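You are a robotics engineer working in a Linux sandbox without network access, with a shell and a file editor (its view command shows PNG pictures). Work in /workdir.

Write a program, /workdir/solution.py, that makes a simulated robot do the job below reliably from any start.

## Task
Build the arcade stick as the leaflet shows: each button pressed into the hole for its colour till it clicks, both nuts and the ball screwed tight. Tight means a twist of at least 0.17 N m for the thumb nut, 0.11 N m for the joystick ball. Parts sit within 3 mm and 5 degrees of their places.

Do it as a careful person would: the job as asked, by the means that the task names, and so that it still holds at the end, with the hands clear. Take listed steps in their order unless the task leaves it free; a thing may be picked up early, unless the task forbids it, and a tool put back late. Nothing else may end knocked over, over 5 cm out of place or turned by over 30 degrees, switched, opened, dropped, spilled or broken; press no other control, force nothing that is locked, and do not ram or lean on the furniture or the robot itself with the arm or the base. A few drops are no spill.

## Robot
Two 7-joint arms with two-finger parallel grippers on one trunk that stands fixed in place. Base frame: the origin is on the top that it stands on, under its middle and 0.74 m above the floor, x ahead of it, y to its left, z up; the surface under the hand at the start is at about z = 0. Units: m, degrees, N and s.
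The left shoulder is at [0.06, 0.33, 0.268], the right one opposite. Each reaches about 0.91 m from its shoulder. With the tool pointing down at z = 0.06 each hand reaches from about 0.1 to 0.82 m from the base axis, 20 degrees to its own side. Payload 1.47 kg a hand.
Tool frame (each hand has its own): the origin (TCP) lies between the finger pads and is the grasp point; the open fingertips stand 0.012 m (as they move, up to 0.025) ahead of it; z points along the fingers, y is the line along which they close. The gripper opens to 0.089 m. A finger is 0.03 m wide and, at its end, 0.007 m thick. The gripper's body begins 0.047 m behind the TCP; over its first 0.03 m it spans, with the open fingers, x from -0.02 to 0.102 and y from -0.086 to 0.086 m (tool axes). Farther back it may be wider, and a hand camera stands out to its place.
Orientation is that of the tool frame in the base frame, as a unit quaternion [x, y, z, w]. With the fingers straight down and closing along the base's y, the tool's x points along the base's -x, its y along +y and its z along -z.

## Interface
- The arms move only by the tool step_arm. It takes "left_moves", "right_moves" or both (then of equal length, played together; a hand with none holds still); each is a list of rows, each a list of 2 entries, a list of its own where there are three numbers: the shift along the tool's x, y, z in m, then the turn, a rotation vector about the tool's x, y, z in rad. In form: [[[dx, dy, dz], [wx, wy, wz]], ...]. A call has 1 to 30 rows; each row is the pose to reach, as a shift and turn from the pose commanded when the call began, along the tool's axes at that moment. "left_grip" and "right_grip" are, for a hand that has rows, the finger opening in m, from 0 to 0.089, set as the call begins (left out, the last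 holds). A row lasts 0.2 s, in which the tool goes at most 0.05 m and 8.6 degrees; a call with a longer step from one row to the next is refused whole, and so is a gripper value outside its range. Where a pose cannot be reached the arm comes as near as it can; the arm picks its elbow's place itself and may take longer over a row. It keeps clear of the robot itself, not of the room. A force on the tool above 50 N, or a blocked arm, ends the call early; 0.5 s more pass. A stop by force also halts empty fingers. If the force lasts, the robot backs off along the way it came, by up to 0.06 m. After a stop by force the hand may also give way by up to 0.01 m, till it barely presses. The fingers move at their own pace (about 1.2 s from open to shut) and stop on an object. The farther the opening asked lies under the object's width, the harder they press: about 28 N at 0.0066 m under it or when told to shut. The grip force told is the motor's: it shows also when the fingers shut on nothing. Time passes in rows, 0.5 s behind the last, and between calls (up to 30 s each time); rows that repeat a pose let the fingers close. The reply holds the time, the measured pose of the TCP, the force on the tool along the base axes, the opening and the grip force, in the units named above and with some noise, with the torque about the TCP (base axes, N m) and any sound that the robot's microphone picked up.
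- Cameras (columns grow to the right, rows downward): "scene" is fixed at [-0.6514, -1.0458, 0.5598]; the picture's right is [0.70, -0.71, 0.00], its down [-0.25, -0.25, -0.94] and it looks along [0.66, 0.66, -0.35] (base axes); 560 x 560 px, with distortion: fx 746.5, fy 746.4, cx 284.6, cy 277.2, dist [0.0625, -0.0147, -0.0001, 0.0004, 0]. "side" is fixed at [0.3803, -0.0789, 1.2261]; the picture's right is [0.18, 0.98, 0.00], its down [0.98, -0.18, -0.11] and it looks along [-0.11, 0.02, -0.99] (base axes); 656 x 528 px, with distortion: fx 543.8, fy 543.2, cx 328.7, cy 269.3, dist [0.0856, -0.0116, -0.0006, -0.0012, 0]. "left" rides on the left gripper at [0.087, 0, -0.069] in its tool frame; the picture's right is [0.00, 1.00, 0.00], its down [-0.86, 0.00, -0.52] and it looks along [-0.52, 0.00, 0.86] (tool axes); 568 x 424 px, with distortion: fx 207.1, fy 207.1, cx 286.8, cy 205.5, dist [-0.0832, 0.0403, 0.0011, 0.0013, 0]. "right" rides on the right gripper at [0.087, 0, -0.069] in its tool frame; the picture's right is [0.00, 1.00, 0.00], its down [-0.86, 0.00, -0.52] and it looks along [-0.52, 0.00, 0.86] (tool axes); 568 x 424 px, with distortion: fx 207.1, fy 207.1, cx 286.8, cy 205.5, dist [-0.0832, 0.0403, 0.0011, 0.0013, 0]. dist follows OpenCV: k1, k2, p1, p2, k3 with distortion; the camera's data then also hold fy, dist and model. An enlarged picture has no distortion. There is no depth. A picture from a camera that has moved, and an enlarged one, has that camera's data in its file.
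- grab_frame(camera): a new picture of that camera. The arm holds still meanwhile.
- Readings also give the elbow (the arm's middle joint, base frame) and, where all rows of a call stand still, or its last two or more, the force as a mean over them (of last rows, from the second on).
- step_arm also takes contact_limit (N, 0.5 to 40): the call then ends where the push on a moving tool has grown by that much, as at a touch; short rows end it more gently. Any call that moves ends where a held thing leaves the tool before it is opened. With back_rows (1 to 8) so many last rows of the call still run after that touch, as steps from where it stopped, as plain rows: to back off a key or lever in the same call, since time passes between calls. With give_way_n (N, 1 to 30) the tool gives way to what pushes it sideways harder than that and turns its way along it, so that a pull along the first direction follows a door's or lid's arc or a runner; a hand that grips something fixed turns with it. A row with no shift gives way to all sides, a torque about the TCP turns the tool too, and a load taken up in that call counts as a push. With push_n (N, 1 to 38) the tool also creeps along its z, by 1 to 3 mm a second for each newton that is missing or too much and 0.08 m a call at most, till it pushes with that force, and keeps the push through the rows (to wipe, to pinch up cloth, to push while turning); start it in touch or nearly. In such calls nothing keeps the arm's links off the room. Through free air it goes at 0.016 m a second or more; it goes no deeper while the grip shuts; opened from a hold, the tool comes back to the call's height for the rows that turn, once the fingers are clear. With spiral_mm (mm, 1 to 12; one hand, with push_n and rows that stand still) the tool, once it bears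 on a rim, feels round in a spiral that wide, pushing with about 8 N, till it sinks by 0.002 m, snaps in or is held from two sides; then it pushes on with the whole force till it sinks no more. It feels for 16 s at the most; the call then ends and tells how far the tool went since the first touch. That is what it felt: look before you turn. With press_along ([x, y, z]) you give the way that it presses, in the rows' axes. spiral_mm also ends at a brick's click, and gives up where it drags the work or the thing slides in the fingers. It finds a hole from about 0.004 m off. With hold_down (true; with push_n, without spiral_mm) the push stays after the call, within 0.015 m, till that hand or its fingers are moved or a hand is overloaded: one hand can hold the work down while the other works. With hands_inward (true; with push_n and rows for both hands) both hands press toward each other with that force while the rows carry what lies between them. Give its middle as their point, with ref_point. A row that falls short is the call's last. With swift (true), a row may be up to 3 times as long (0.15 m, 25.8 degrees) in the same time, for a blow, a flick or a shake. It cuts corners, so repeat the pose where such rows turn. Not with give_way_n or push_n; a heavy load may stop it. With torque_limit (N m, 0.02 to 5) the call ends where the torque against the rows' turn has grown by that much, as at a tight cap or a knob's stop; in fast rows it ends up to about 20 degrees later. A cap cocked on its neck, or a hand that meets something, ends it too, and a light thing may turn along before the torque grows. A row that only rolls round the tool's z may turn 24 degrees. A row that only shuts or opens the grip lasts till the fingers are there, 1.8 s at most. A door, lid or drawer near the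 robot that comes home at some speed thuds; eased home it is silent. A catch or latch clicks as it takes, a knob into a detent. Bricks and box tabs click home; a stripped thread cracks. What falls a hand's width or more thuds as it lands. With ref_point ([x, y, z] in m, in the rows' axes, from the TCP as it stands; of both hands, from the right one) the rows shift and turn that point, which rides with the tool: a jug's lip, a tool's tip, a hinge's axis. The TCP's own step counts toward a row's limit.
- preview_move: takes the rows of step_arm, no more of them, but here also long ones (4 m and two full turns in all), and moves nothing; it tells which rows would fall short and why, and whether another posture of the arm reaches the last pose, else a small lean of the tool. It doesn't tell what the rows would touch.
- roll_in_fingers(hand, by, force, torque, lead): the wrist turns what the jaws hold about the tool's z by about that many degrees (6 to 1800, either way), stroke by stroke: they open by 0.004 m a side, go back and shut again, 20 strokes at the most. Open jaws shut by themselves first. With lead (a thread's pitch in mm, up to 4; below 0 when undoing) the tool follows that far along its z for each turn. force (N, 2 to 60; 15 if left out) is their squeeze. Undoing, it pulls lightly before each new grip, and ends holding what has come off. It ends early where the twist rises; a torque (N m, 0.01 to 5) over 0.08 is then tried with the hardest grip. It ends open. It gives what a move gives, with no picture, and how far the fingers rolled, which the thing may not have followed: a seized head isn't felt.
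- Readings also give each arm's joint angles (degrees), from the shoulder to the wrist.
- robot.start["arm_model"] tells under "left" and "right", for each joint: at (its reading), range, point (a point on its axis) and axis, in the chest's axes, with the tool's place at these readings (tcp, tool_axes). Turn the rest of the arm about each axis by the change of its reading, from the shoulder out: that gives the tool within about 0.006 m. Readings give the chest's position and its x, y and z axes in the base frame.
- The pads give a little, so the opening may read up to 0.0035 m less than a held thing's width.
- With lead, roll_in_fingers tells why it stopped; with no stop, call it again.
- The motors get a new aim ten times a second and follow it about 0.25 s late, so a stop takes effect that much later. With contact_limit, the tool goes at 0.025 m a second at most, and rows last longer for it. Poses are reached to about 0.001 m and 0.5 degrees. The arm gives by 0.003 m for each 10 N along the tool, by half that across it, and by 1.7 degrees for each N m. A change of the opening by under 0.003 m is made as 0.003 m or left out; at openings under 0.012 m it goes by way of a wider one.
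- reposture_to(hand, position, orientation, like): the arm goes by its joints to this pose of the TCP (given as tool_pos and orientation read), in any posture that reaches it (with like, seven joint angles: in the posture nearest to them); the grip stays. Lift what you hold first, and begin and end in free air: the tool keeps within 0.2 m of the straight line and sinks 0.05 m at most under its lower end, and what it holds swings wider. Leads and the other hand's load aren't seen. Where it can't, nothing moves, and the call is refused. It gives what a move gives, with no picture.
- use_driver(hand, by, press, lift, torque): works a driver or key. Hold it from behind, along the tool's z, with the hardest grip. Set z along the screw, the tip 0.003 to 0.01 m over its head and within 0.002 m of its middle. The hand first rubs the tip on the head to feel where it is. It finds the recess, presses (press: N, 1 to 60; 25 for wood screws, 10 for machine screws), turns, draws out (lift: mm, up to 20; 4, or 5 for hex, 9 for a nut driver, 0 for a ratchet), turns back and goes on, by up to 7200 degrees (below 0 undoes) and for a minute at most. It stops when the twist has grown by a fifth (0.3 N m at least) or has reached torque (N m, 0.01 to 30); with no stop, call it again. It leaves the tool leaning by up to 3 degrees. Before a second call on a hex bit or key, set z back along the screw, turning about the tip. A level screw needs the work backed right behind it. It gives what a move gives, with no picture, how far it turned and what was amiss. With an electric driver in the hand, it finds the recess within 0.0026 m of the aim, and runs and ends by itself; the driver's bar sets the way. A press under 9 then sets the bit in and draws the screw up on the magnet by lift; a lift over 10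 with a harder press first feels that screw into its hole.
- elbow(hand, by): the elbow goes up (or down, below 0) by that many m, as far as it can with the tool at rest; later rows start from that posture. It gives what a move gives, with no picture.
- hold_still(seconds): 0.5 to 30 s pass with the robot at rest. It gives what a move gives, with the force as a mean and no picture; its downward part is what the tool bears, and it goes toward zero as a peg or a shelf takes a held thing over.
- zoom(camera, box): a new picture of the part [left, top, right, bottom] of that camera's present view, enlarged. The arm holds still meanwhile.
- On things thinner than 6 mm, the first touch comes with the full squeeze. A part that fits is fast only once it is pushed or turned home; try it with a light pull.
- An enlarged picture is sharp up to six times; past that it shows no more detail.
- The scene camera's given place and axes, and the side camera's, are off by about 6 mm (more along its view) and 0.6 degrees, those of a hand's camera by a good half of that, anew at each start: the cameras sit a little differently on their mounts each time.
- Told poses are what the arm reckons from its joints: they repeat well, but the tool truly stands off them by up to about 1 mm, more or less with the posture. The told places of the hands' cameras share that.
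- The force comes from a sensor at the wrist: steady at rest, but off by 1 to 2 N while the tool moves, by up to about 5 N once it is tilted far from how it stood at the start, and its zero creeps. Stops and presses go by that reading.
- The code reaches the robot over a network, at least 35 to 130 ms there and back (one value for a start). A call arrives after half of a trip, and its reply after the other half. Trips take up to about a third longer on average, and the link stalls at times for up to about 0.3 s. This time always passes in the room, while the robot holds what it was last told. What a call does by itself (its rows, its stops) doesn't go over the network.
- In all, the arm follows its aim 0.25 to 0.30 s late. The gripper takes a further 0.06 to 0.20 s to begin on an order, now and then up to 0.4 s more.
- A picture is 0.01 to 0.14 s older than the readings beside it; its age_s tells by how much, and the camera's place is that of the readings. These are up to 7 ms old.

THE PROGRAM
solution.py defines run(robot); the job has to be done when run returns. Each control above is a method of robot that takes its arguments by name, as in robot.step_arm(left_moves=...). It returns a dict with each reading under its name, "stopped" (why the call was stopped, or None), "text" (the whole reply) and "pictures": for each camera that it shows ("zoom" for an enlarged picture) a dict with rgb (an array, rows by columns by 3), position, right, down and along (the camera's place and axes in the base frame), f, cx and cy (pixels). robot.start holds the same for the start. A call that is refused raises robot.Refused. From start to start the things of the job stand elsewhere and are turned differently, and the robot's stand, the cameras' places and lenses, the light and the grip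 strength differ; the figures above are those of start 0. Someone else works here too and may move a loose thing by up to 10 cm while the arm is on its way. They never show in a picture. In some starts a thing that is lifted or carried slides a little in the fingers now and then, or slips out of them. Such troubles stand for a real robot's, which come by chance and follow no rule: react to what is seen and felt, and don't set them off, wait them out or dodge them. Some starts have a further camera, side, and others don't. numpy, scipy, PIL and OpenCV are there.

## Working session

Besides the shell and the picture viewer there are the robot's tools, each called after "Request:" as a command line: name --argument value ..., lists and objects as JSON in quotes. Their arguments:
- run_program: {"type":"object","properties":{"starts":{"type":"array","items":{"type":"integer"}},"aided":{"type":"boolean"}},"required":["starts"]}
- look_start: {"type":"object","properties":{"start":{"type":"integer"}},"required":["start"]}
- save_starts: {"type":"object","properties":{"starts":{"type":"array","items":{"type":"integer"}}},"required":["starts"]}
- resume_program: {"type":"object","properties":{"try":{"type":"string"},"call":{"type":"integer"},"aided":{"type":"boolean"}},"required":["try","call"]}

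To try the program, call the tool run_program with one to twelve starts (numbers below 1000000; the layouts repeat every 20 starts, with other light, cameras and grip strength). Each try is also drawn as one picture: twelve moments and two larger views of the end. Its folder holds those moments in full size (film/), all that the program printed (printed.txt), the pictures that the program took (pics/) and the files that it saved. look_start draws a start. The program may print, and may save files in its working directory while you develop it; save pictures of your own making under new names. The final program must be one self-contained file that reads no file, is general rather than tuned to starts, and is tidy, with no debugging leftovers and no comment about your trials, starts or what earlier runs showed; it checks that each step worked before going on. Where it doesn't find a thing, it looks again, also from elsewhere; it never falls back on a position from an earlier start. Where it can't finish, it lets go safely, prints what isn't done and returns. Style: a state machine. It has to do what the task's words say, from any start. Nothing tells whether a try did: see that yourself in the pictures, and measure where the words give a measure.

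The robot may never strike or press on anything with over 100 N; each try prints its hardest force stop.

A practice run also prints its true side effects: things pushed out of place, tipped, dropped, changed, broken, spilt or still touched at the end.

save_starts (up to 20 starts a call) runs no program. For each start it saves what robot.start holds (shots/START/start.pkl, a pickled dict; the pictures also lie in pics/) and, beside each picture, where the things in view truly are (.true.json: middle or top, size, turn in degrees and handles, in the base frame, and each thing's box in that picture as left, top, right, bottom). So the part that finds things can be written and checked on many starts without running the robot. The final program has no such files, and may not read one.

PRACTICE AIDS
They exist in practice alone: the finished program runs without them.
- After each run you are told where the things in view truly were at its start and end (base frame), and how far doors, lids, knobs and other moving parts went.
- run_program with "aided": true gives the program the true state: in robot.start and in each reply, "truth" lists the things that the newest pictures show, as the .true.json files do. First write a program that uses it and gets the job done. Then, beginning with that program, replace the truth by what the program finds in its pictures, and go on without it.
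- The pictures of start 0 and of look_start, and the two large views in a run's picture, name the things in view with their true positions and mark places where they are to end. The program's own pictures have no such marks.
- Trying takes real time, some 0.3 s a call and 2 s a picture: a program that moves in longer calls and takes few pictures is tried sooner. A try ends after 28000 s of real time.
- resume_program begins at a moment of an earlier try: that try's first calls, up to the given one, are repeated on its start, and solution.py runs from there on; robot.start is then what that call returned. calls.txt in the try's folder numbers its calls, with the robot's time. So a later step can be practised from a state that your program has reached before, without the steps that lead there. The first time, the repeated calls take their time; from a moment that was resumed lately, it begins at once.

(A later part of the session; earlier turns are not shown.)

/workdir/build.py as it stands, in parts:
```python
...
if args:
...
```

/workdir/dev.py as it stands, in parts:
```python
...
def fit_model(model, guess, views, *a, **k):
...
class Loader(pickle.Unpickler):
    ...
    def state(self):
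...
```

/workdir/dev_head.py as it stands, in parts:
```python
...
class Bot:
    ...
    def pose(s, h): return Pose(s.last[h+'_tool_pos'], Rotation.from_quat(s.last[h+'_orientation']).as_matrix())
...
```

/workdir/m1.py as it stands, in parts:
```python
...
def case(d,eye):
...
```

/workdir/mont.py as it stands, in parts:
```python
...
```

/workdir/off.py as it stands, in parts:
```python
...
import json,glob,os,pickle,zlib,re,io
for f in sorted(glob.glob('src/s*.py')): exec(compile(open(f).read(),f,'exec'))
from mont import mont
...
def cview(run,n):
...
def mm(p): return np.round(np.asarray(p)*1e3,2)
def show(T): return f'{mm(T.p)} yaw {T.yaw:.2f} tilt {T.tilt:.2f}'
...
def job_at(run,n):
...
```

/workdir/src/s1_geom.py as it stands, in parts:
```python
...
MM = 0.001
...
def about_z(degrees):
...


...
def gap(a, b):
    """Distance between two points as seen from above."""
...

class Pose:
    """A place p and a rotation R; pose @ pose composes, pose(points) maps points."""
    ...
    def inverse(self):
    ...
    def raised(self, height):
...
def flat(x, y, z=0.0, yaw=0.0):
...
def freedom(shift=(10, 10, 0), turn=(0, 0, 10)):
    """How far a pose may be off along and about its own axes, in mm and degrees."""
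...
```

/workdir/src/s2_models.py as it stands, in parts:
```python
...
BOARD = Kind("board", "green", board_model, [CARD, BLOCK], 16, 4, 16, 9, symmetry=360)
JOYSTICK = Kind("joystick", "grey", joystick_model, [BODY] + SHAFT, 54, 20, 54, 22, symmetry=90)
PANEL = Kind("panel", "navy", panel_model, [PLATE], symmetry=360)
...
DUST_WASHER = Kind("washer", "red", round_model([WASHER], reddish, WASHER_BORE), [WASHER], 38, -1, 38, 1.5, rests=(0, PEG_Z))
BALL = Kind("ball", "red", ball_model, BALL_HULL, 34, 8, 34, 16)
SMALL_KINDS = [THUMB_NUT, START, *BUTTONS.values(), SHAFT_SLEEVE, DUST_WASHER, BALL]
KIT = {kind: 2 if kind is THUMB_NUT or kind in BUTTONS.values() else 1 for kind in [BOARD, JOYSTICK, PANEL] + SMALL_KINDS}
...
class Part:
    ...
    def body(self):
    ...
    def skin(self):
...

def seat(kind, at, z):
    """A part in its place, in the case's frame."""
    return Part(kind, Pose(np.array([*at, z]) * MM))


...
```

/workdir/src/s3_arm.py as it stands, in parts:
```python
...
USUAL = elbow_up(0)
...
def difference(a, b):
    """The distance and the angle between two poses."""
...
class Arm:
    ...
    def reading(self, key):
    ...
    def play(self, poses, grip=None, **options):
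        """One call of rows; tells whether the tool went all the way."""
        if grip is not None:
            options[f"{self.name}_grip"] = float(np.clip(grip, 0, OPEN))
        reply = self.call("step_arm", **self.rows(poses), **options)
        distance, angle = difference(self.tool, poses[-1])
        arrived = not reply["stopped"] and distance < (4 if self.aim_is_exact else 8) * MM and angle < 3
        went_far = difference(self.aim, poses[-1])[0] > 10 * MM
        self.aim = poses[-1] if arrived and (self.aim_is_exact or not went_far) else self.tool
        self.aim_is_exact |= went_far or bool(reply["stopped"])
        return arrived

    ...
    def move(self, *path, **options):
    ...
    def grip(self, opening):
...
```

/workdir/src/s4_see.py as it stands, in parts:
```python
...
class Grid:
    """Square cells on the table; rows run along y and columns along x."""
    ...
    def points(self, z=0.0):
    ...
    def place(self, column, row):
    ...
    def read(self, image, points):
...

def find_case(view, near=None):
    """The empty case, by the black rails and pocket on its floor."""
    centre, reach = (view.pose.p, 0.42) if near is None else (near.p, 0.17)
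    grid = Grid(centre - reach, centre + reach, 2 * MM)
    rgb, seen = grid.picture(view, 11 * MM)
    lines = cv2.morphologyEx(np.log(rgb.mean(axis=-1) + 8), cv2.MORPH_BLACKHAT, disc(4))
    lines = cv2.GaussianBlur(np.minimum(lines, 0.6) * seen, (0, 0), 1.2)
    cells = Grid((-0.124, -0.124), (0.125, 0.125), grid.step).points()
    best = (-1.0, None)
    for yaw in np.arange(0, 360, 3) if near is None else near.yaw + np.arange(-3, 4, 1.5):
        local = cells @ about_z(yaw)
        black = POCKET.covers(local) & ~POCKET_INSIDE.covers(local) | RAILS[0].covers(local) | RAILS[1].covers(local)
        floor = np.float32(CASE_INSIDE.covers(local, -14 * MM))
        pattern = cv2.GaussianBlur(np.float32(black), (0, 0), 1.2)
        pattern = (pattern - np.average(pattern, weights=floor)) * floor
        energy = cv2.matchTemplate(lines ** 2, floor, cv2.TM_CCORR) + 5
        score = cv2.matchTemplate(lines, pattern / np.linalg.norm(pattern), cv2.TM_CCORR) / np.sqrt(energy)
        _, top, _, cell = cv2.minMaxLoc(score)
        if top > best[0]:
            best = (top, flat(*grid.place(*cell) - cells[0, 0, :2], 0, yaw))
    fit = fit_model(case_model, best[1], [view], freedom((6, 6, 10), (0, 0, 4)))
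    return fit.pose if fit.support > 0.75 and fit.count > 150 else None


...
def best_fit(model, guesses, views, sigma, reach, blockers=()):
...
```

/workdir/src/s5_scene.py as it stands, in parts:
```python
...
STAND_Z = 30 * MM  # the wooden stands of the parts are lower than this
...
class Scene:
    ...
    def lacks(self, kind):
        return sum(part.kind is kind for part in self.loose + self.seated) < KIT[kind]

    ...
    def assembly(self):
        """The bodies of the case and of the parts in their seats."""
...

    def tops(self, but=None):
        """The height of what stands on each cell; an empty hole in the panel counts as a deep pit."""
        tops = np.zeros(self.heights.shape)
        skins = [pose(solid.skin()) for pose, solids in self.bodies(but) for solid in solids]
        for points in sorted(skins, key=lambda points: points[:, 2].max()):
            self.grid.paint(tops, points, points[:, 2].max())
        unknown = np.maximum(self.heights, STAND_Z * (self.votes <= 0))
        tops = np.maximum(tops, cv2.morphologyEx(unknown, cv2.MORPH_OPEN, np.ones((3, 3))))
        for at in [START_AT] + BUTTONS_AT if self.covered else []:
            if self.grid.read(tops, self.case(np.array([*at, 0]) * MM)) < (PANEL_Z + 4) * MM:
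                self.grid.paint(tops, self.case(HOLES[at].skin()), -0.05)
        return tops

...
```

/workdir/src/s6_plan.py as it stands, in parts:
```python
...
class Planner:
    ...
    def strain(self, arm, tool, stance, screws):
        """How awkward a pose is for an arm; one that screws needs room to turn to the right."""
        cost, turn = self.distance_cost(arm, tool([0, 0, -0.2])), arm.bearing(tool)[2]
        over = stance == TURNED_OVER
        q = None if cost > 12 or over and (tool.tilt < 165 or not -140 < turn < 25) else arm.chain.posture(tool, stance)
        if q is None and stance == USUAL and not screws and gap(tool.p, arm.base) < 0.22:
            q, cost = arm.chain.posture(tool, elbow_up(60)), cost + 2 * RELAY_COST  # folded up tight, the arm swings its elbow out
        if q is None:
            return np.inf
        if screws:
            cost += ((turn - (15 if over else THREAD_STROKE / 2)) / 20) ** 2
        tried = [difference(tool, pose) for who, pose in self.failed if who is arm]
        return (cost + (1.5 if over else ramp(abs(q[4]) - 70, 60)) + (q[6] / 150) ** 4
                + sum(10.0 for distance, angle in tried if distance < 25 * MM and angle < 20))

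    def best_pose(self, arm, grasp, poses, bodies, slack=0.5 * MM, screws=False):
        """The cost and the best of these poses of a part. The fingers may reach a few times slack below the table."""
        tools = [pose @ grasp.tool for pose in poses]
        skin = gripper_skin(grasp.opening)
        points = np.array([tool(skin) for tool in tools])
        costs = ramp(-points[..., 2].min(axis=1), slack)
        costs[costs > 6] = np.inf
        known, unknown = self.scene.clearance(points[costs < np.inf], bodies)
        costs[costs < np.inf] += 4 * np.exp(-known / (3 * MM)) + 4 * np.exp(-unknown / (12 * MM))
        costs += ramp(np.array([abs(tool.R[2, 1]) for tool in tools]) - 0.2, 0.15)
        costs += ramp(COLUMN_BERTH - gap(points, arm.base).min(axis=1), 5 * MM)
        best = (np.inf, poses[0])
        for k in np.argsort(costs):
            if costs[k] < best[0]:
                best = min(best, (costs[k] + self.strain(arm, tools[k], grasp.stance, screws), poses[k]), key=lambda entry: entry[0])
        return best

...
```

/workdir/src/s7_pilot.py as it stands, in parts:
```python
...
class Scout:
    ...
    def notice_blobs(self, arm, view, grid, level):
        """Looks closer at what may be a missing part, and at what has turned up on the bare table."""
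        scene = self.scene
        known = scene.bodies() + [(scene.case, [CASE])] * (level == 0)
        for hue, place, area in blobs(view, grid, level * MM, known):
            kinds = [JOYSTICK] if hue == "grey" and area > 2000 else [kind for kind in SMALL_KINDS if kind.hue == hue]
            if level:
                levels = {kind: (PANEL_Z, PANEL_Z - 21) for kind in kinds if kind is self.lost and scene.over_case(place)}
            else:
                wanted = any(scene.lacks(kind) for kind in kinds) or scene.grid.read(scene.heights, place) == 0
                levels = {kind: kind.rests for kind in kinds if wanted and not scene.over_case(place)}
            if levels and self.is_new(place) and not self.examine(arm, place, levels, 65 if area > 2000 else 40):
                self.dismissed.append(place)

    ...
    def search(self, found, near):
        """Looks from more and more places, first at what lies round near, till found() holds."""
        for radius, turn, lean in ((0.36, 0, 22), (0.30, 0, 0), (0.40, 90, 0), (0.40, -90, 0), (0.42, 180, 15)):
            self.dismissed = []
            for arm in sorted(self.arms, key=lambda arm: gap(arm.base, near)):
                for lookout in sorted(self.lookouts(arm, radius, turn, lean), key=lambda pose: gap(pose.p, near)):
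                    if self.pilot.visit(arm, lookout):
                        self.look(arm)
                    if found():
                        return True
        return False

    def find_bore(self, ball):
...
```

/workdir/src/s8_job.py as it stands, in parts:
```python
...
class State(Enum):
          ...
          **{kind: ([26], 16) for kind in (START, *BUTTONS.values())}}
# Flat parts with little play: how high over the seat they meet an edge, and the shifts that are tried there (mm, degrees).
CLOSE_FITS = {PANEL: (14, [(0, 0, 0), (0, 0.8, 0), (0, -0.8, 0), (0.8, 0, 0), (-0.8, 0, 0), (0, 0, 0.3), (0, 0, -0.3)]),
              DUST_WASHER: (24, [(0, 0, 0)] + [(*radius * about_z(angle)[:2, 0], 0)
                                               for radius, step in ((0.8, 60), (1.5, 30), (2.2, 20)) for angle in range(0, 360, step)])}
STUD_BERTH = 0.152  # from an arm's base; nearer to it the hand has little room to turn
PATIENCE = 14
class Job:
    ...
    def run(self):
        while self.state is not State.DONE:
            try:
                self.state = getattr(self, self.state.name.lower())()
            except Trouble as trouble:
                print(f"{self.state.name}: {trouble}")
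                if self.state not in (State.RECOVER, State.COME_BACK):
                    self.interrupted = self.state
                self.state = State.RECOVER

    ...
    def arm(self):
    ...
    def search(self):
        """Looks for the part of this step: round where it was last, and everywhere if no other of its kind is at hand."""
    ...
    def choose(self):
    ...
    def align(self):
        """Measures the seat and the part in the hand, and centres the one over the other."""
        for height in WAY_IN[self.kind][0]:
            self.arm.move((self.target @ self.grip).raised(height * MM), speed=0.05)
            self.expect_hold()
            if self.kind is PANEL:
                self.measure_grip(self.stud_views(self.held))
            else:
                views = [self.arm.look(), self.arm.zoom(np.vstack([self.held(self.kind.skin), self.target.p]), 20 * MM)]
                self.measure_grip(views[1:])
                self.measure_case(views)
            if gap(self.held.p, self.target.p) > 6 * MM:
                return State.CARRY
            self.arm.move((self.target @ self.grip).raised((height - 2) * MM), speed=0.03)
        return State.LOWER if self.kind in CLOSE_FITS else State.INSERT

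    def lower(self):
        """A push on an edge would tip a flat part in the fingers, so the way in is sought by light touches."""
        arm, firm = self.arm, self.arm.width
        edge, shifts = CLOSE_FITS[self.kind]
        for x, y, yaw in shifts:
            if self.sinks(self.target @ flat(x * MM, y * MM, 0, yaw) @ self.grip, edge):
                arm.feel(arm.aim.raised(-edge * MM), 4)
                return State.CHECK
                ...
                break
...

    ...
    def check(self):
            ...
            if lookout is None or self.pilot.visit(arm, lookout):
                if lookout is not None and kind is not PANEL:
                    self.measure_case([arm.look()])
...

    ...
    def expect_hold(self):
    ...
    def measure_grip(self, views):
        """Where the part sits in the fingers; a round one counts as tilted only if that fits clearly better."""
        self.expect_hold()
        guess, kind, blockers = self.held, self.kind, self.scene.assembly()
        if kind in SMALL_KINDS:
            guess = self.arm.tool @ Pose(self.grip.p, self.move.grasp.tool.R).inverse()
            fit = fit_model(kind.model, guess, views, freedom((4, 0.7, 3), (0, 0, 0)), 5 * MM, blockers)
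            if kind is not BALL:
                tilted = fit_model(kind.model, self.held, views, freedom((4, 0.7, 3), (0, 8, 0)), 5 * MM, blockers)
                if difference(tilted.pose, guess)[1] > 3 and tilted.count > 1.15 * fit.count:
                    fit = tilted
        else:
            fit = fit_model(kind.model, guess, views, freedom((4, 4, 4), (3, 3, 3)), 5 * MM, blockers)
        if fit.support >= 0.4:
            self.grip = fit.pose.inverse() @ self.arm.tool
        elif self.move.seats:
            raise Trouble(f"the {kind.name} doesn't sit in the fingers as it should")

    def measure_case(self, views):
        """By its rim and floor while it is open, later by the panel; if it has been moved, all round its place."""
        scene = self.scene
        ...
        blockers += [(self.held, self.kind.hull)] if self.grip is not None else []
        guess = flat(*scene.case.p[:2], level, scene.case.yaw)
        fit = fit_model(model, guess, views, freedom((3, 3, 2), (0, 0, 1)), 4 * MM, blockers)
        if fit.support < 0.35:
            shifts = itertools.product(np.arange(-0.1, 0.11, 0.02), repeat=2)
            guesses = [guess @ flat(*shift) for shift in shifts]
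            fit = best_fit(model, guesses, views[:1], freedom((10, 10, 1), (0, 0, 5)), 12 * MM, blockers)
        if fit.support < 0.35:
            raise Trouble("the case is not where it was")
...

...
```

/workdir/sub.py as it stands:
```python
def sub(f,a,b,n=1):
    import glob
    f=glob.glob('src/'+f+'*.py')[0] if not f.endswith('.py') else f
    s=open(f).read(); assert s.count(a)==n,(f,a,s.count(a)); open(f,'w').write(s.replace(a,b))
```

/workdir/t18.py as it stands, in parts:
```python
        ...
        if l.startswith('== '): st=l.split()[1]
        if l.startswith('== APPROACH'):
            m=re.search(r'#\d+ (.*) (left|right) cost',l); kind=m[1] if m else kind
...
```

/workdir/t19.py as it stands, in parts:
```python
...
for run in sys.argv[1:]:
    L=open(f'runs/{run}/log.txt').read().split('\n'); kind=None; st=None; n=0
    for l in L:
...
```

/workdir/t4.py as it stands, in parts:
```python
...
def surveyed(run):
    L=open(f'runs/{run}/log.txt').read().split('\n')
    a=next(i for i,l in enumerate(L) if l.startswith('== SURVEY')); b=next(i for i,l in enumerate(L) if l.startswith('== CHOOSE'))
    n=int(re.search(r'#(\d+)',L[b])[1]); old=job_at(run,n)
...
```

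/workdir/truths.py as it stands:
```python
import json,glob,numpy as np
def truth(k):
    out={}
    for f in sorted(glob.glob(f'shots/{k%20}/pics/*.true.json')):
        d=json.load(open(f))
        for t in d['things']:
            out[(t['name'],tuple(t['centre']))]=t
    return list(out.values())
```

```bash
cd /workdir && cat > e1.py <<'E'
from sub import sub
# 1
sub('s6',"if q is None and stance == USUAL and not screws and gap(tool.p, arm.base) < 0.22:","if q is None and stance == USUAL and not screws and tool.tilt > 175 and gap(tool.p, arm.base) < 0.22:")
sub('s8',"""            except Trouble as trouble:
                print(f"{self.state.name}: {trouble}")""","""            except (Trouble, ValueError, cv2.error) as trouble:
                print(f"{self.state.name}: {trouble}")""")
# 7
sub('s6','''"""The cost and the best of these poses of a part. The fingers may reach a few times slack below the table."""''',
 '''"""The cost and the best of these poses of a part. Only the fingers may reach below the table, by a few times slack."""''')
sub('s6',"""        costs[costs > 6] = np.inf
""","""        body = points[:, skin[:, 2] < -40 * MM]
        costs[(costs > 6) | (body[..., 2].min(axis=1) < 4 * MM)] = np.inf
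        costs += 6 * np.any(body[..., 2] < self.scene.grid.read(self.scene.stands(), body), axis=1)
""")
sub('s5',"""        unknown = np.maximum(self.heights, STAND_Z * (self.votes <= 0))
        tops = np.maximum(tops, cv2.morphologyEx(unknown, cv2.MORPH_OPEN, np.ones((3, 3))))
""","""        tops = np.maximum(tops, without_specks(np.maximum(self.heights, STAND_Z * (self.votes <= 0))))
""")
sub('s5',"""    def tops(self, but=None):""",'''    def stands(self):
        """A bound on the height of the wood on each cell."""
        return without_specks(STAND_Z * (self.votes <= 0))

    def tops(self, but=None):''')
sub('s4',"""def find_case(view""",'''def without_specks(image):
    return cv2.morphologyEx(image, cv2.MORPH_OPEN, np.ones((3, 3)))


def find_case(view''')
# 2
sub('s8','''        """Where the part sits in the fingers; a round one counts as tilted only if that fits clearly better."""
        self.expect_hold()
        guess, kind, blockers = self.held, self.kind, self.scene.assembly()
        if kind in SMALL_KINDS:
            guess = self.arm.tool @ Pose(self.grip.p, self.move.grasp.tool.R).inverse()
            fit = fit_model(kind.model, guess, views, freedom((4, 0.7, 3), (0, 0, 0)), 5 * MM, blockers)
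            if kind is not BALL:
                tilted = fit_model(kind.model, self.held, views, freedom((4, 0.7, 3), (0, 8, 0)), 5 * MM, blockers)
                if difference(tilted.pose, guess)[1] > 3 and tilted.count > 1.15 * fit.count:
                    fit = tilted
        else:
            fit = fit_model(kind.model, guess, views, freedom((4, 4, 4), (3, 3, 3)), 5 * MM, blockers)
        if fit.support >= 0.4:
            self.grip = fit.pose.inverse() @ self.arm.tool
''','''        """Where the part sits in the fingers; but for the plates it counts as tilted only if that fits clearly better."""
        self.expect_hold()
        kind, tool, blockers = self.kind, self.arm.tool, self.scene.assembly()
        if kind in (BOARD, PANEL):
            fit = fit_model(kind.model, self.held, views, freedom((4, 4, 4), (3, 3, 3)), 5 * MM, blockers)
        else:
            straight = tool @ Pose(self.grip.p, self.move.grasp.tool.R).inverse()
            slides = np.outer((0, 6, 12) if kind is JOYSTICK else 0, tool.R[:, 2]) * MM
            fit, tilted = (best_fit(kind.model, map(guess.shifted, slides), views, freedom((4, 0.7, 3), (0, tilt, 0)), 5 * MM, blockers)
                           for guess, tilt in ((straight, 0), (self.held, 8)))
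            if kind is not BALL and difference(tilted.pose, straight)[1] > 3 and tilted.count > 1.15 * fit.count:
                fit = tilted
        if fit.support >= 0.4:
            self.grip = fit.pose.inverse() @ tool
''')
# 3
sub('s8','''# Flat parts with little play: how high over the seat they meet an edge, and the shifts that are tried there (mm, degrees).
CLOSE_FITS = {PANEL: (14, [(0, 0, 0), (0, 0.8, 0), (0, -0.8, 0), (0.8, 0, 0), (-0.8, 0, 0), (0, 0, 0.3), (0, 0, -0.3)]),
              DUST_WASHER: (24, [(0, 0, 0)] + [(*radius * about_z(angle)[:2, 0], 0)
                                               for radius, step in ((0.8, 60), (1.5, 30), (2.2, 20)) for angle in range(0, 360, step)])}
''','''# Parts with little play: how high over the seat they meet an edge, and the shifts that are tried there (mm, degrees).
RINGS = [(*radius * about_z(angle)[:2, 0], 0) for radius, step in ((0, 360), (0.8, 60), (1.5, 30), (2.2, 20))
         for angle in range(0, 360, step)]
CLOSE_FITS = {PANEL: (14, [(0, 0, 0), (0, 0.8, 0), (0, -0.8, 0), (0.8, 0, 0), (-0.8, 0, 0), (0, 0, 0.3), (0, 0, -0.3)]),
              JOYSTICK: (9, RINGS), DUST_WASHER: (24, RINGS)}
''')
sub('s8','"""A push on an edge would tip a flat part in the fingers, so the way in is sought by light touches."""','"""A push on an edge would tip the part in the fingers or drag the case, so the way in is sought by light touches."""')
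# 4
sub('s8','''        """By its rim and floor while it is open, later by the panel; if it has been moved, all round its place."""''','''        """By its rim and floor while it is open, later by the panel; if that fits badly, farther and farther round its place."""''')
sub('s8','''        guess = flat(*scene.case.p[:2], level, scene.case.yaw)
        fit = fit_model(model, guess, views, freedom((3, 3, 2), (0, 0, 1)), 4 * MM, blockers)
        if fit.support < 0.35:
            shifts = itertools.product(np.arange(-0.1, 0.11, 0.02), repeat=2)
            guesses = [guess @ flat(*shift) for shift in shifts]
            fit = best_fit(model, guesses, views[:1], freedom((10, 10, 1), (0, 0, 5)), 12 * MM, blockers)
''','''        guess, sigma = flat(*scene.case.p[:2], level, scene.case.yaw), freedom((3, 3, 2), (0, 0, 1))
        fit = fit_model(model, guess, views, sigma, 4 * MM, blockers)
        for enough, step, count in ((0.68, 6 * MM, 2), (0.52, 20 * MM, 5)):
            if fit.support < enough:
                guesses = [guess @ flat(*shift) for shift in itertools.product(np.arange(-count, count + 1) * step, repeat=2)]
                rough = best_fit(model, guesses, views[:1], freedom((10, 10, 1), (0, 0, 5)), 0.6 * step, blockers)
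                fit = max(fit, fit_model(model, rough.pose, views, sigma, 2.5 * MM, blockers), key=lambda fit: fit.count)
''')
sub('s8',"if lookout is not None and kind is not PANEL:","if kind in (BOARD, JOYSTICK) or lookout is not None and kind is not PANEL:")
# 5
sub('s8',"self.arm.move((self.target @ self.grip).raised(height * MM), speed=0.05)","self.arm.move((self.target @ self.grip).raised(height * MM), contact_limit=10)")
sub('s3',"""        self.aim = poses[-1] if arrived and (self.aim_is_exact or not went_far) else self.tool
""","""        held_back = not reply["stopped"] and not arrived and np.linalg.norm(self.reading("ft_force")) > 10
        self.aim = poses[-1] if held_back or arrived and (self.aim_is_exact or not went_far) else self.tool
""")
# 6
sub('s7',"""            kinds = [JOYSTICK] if hue == "grey" and area > 2000 else [kind for kind in SMALL_KINDS if kind.hue == hue]
""","""            kinds = [kind for kind in SMALL_KINDS if kind.hue == hue or hue == "grey" and kind is self.lost]  # glare whitens it
            kinds = [JOYSTICK] if hue == "grey" and area > 2000 else kinds
            kinds = [kind for kind in kinds if count(kind, scene.seated) < KIT[kind]]
""")
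sub('s5',"return sum(part.kind is kind for part in self.loose + self.seated) < KIT[kind]",'''return count(kind, self.loose + self.seated) < KIT[kind]

    def forget_surplus(self):
        """Where there seem to be more of a kind than the kit holds, one was mistaken; so all are to be found anew."""
        self.loose = [part for part in self.loose if count(part.kind, self.loose + self.seated) <= KIT[part.kind]]''')
sub('s2',"def seat(kind, at, z):","def count(kind, parts):\n    return sum(part.kind is kind for part in parts)\n\n\ndef seat(kind, at, z):")
sub('s7',"""                    if found():
                        return True
        return False""","""                    if found():
                        return True
            self.scene.forget_surplus()
        return False""")
import re,glob
for f in glob.glob('src/s*.py'):
    s=open(f).read(); s=re.sub(r'\bcount\((kind|part\.kind), ',r'number_of(\1, ',s); open(f,'w').write(s)
E
python3 e1.py && grep -n number_of src/* && python3 build.py dev
cat > t21.py <<'E'
exec(open('off.py').read())
import sys,time
# re-run the planner on every CHOOSE of a run and compare with what was chosen
for run in sys.argv[1:]:
    L=open(f'runs/{run}/log.txt').read().split('\n')
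    for i,l in enumerate(L):
        if l.startswith('== CHOOSE') and L[i+1].startswith('== APPROACH'):
            n=int(re.search(r'#(\d+)',l)[1]); m=re.search(r'#\d+ (.*) (left|right) cost (\S+) seats (\w+)',L[i+1])
            job=job_at(run,n)
            if job.state is not State.CHOOSE: continue
            try: job.choose()
            except Exception as e: print(run,n,'EXC',repr(e)); continue
            mv=job.move
            if mv.arm.name!=m[2] or abs(mv.cost-float(m[3]))>0.15: print(run,n,m.groups(),'->',mv.arm.name,round(mv.cost,1),mv.seats,'tool tilts',round((mv.start@mv.grasp.tool).tilt),round((mv.goal@mv.grasp.tool).tilt))
E
time python3 t21.py 063_start178 063_start176 063_start175 063_start172 2>&1 | head -50
```

```text
src/s2_models.py:266:def number_of(kind, parts):
src/s5_scene.py:35:        return number_of(kind, self.loose + self.seated) < KIT[kind]
src/s5_scene.py:39:        self.loose = [part for part in self.loose if number_of(part.kind, self.loose + self.seated) <= KIT[part.kind]]
src/s7_pilot.py:141:            kinds = [kind for kind in kinds if number_of(kind, scene.seated) < KIT[kind]]
2618 lines
063_start178 620 ('purple button', 'right', '9.7', 'False') -> left 12.8 False tool tilts 165 112
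real	0m56.540s
user	0m56.414s
sys	0m0.200s
```

```bash
cd /workdir && grep -n "== CHOOSE" runs/063_start176/log.txt | tail -1; grep -n "fit measure_case" runs/063_start175/log.txt | head -8 | cut -c1-150; grep -n -B3 "fit measure_case" runs/063_start175/log.txt | sed -n 8,30p | cut -c1-150; ls runs/063_start175 | grep state | head -30 | tr '\n' ' '
```

```text
224:== CHOOSE after #157 
153:>>  fit measure_case case [299.1 249.2   0.6] yaw -90.3 tilt 0.0 moved [ 0.6 -0.4  0.6] sup 0.95 n 117
222:>>  fit measure_case case [299.4 249.2   0.4] yaw -90.2 tilt 0.0 moved [0.  0.3 0.4] sup 0.86 n 115
242:>>  fit measure_case case [302.8 252.9  -2.1] yaw -90.5 tilt 0.0 moved [-3.7  3.4 -2.1] sup 0.50 n 55
342:>>  fit measure_case case [304.  252.2  -0.8] yaw -90.4 tilt 0.0 moved [ 0.7  1.2 -0.8] sup 0.48 n 59
442:>>  fit measure_case case [304.1 251.8  -0.4] yaw -90.5 tilt 0.0 moved [ 0.4  0.1 -0.4] sup 0.47 n 55
542:>>  fit measure_case case [304.  252.2  -0.8] yaw -90.4 tilt 0.0 moved [-0.4 -0.1 -0.8] sup 0.47 n 59
641:>>  fit measure_case case [303.5 252.4  -1.6] yaw -90.5 tilt 0.0 moved [-0.2 -0.5 -1.6] sup 0.46 n 57
742:>>  fit measure_case case [303.3 252.5  -1.8] yaw -90.5 tilt 0.0 moved [-0.2 -0.2 -1.8] sup 0.42 n 53
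221->>  fit measure_grip joystick [291.8 333.   23.4] yaw -90.4 tilt 0.4 moved [1.1 0.8 0.4] sup 0.71 n 76
222:>>  fit measure_case case [299.4 249.2   0.4] yaw -90.2 tilt 0.0 moved [0.  0.3 0.4] sup 0.86 n 115
--
239-#173 prev l
240-#174 221s step l  p 284.8,257.7,128.2 q 43,-11,4,151,-30,77,153 F -0,-0,-0 w 30.4/0 
241-#175 grab l
242:>>  fit measure_case case [302.8 252.9  -2.1] yaw -90.5 tilt 0.0 moved [-3.7  3.4 -2.1] sup 0.50 n 55
--
339-#240 prev l
340-#241 313s step l  p 287.8,261.2,125.4 q 42,-10,4,152,-30,76,152 F -0,-0,-0 w 28.3/0 
341-#242 grab l
342:>>  fit measure_case case [304.  252.2  -0.8] yaw -90.4 tilt 0.0 moved [ 0.7  1.2 -0.8] sup 0.48 n 59
--
439-#307 prev l
440-#308 406s step l  p 289.4,260.2,127.0 q 42,-10,4,151,-30,76,152 F -0,-1,-1 w 28.3/0 
441-#309 grab l
442:>>  fit measure_case case [304.1 251.8  -0.4] yaw -90.5 tilt 0.0 moved [ 0.4  0.1 -0.4] sup 0.47 n 55
--
539-#374 prev l
540-#375 499s step l  p 289.3,260.6,127.3 q 42,-10,4,151,-30,76,152 F 0,-1,-1 w 28.3/0 
541-#376 grab l
542:>>  fit measure_case case [304.  252.2  -0.8] yaw -90.4 tilt 0.0 moved [-0.4 -0.1 -0.8] sup 0.47 n 59
--
state0096.pkl state0105.pkl state0109.pkl state0111.pkl state0115.pkl state0119.pkl state0134.pkl state0135.pkl state0144.pkl state0151.pkl state0155.pkl state0158.pkl state0162.pkl state0168.pkl state0188.pkl state0192.pkl state0195.pkl state0201.pkl state0204.pkl state0212.pkl state0222.pkl state0226.pkl state0232.pkl state0238.pkl state0255.pkl state0259.pkl state0262.pkl state0268.pkl state0271.pkl state0278.pkl 
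```

```bash
cd /workdir && cat > t22.py <<'E'
exec(open('off.py').read())
import time
job=job_at('063_start176',157); print(job.choose(), job.move.cost, job.move.grasp.stance)
job=job_at('063_start175',168); print(show(job.scene.case)); t=time.time()
job.measure_case([cview('063_start175',175)]); print(show(job.scene.case), time.time()-t)
job.measure_case([cview('063_start175',175)]); print(show(job.scene.case), time.time()-t)
job=job_at('063_start178',643); job.scout.lost=job.step.kind; print(job.step.kind.name)
class A:
    def zoom(s,place,m): print('zoom',mm(place)); return cview('063_start178',649 if place[0]>.2 else 648)
v=cview('063_start178',647)
job.scout.notice_blobs(A(),v,Grid(v.pose.p-.42,v.pose.p+.42,2*MM),0)
for p in job.scene.loose: print(p.kind.name,show(p.pose))
# joystick grips
for run in '172 173 175 176 177 178 179'.split():
    run='063_start'+run
    L=open(f'runs/{run}/log.txt').read().split('\n'); st=None; n=0
    for l in L:
        m=re.match(r'#(\d+) ',l)
        if m: n=int(m[1])
        if l.startswith('== '): st=l.split()[1]
        if l.startswith('== ALIGN'): a=int(re.search(r'#(\d+)',l)[1])
        if 'fit measure_grip joystick' in l and st=='ALIGN': break
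    job=job_at(run,a); v=cview(run,n); arm=job.arm
    arm.reply=dict(arm.reply); arm.reply.update({arm.name+'_tool_pos':v.tool.p,arm.name+'_orientation':Rotation.from_matrix(v.tool.R).as_quat(),arm.name+'_width':job.move.grasp.width,arm.name+'_finger_force':28})
    job.measure_grip([v]); print(run,show(job.move.grasp.tool@job.grip.inverse()))
E
python3 t22.py
```

```text
State.APPROACH 4.471395458903727 Stance(angles=(0, 0, -60, 120, 0, 60, 0), fixed=2)
[299.45 249.17   0.36] yaw -90.21 tilt 0.00
[291.73 251.76  -0.14] yaw -90.37 tilt 0.00 1.1280467510223389
[291.7  251.76  -0.13] yaw -90.39 tilt 0.00 1.1732063293457031
purple button
zoom [ 127.28 -309.94   15.  ]
zoom [ 226.99 -174.19   15.  ]
zoom [ 263.49 -167.92   15.  ]
zoom [ 55.72 -24.4   15.  ]
washer [ 455.79 -255.53   18.23] yaw 0.00 tilt 0.00
ball [166.61  -9.49  -1.81] yaw 0.00 tilt 0.00
white button [  84.47 -222.2    -1.55] yaw 0.00 tilt 0.00
orange button [ 441.98 -321.84   -1.82] yaw 0.00 tilt 0.00
sleeve [ 630.58 -106.09   -1.79] yaw 0.00 tilt 0.00
purple button [ 237.47 -175.41   30.95] yaw 180.00 tilt 180.00
063_start172 [-0.78  0.36 -0.09] yaw 0.00 tilt 0.00
063_start173 [-0.26  0.1  -0.62] yaw -0.00 tilt 0.00
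063_start175 [-0.48  0.26 -1.16] yaw -0.00 tilt 0.00
063_start176 [-1.53  0.26  0.05] yaw -0.00 tilt 0.00
063_start177 [  2.28   0.2  -14.33] yaw -0.00 tilt 0.00
063_start178 [-0.54  0.41 -1.04] yaw 0.00 tilt 0.00
063_start179 [-1.04  0.05 -3.93] yaw 0.00 tilt 0.00
```

```bash
cd /workdir && mkdir -p bak/src_064 && cp src/* bak/src_064/ && python3 build.py dev
```

```text
2618 lines
```

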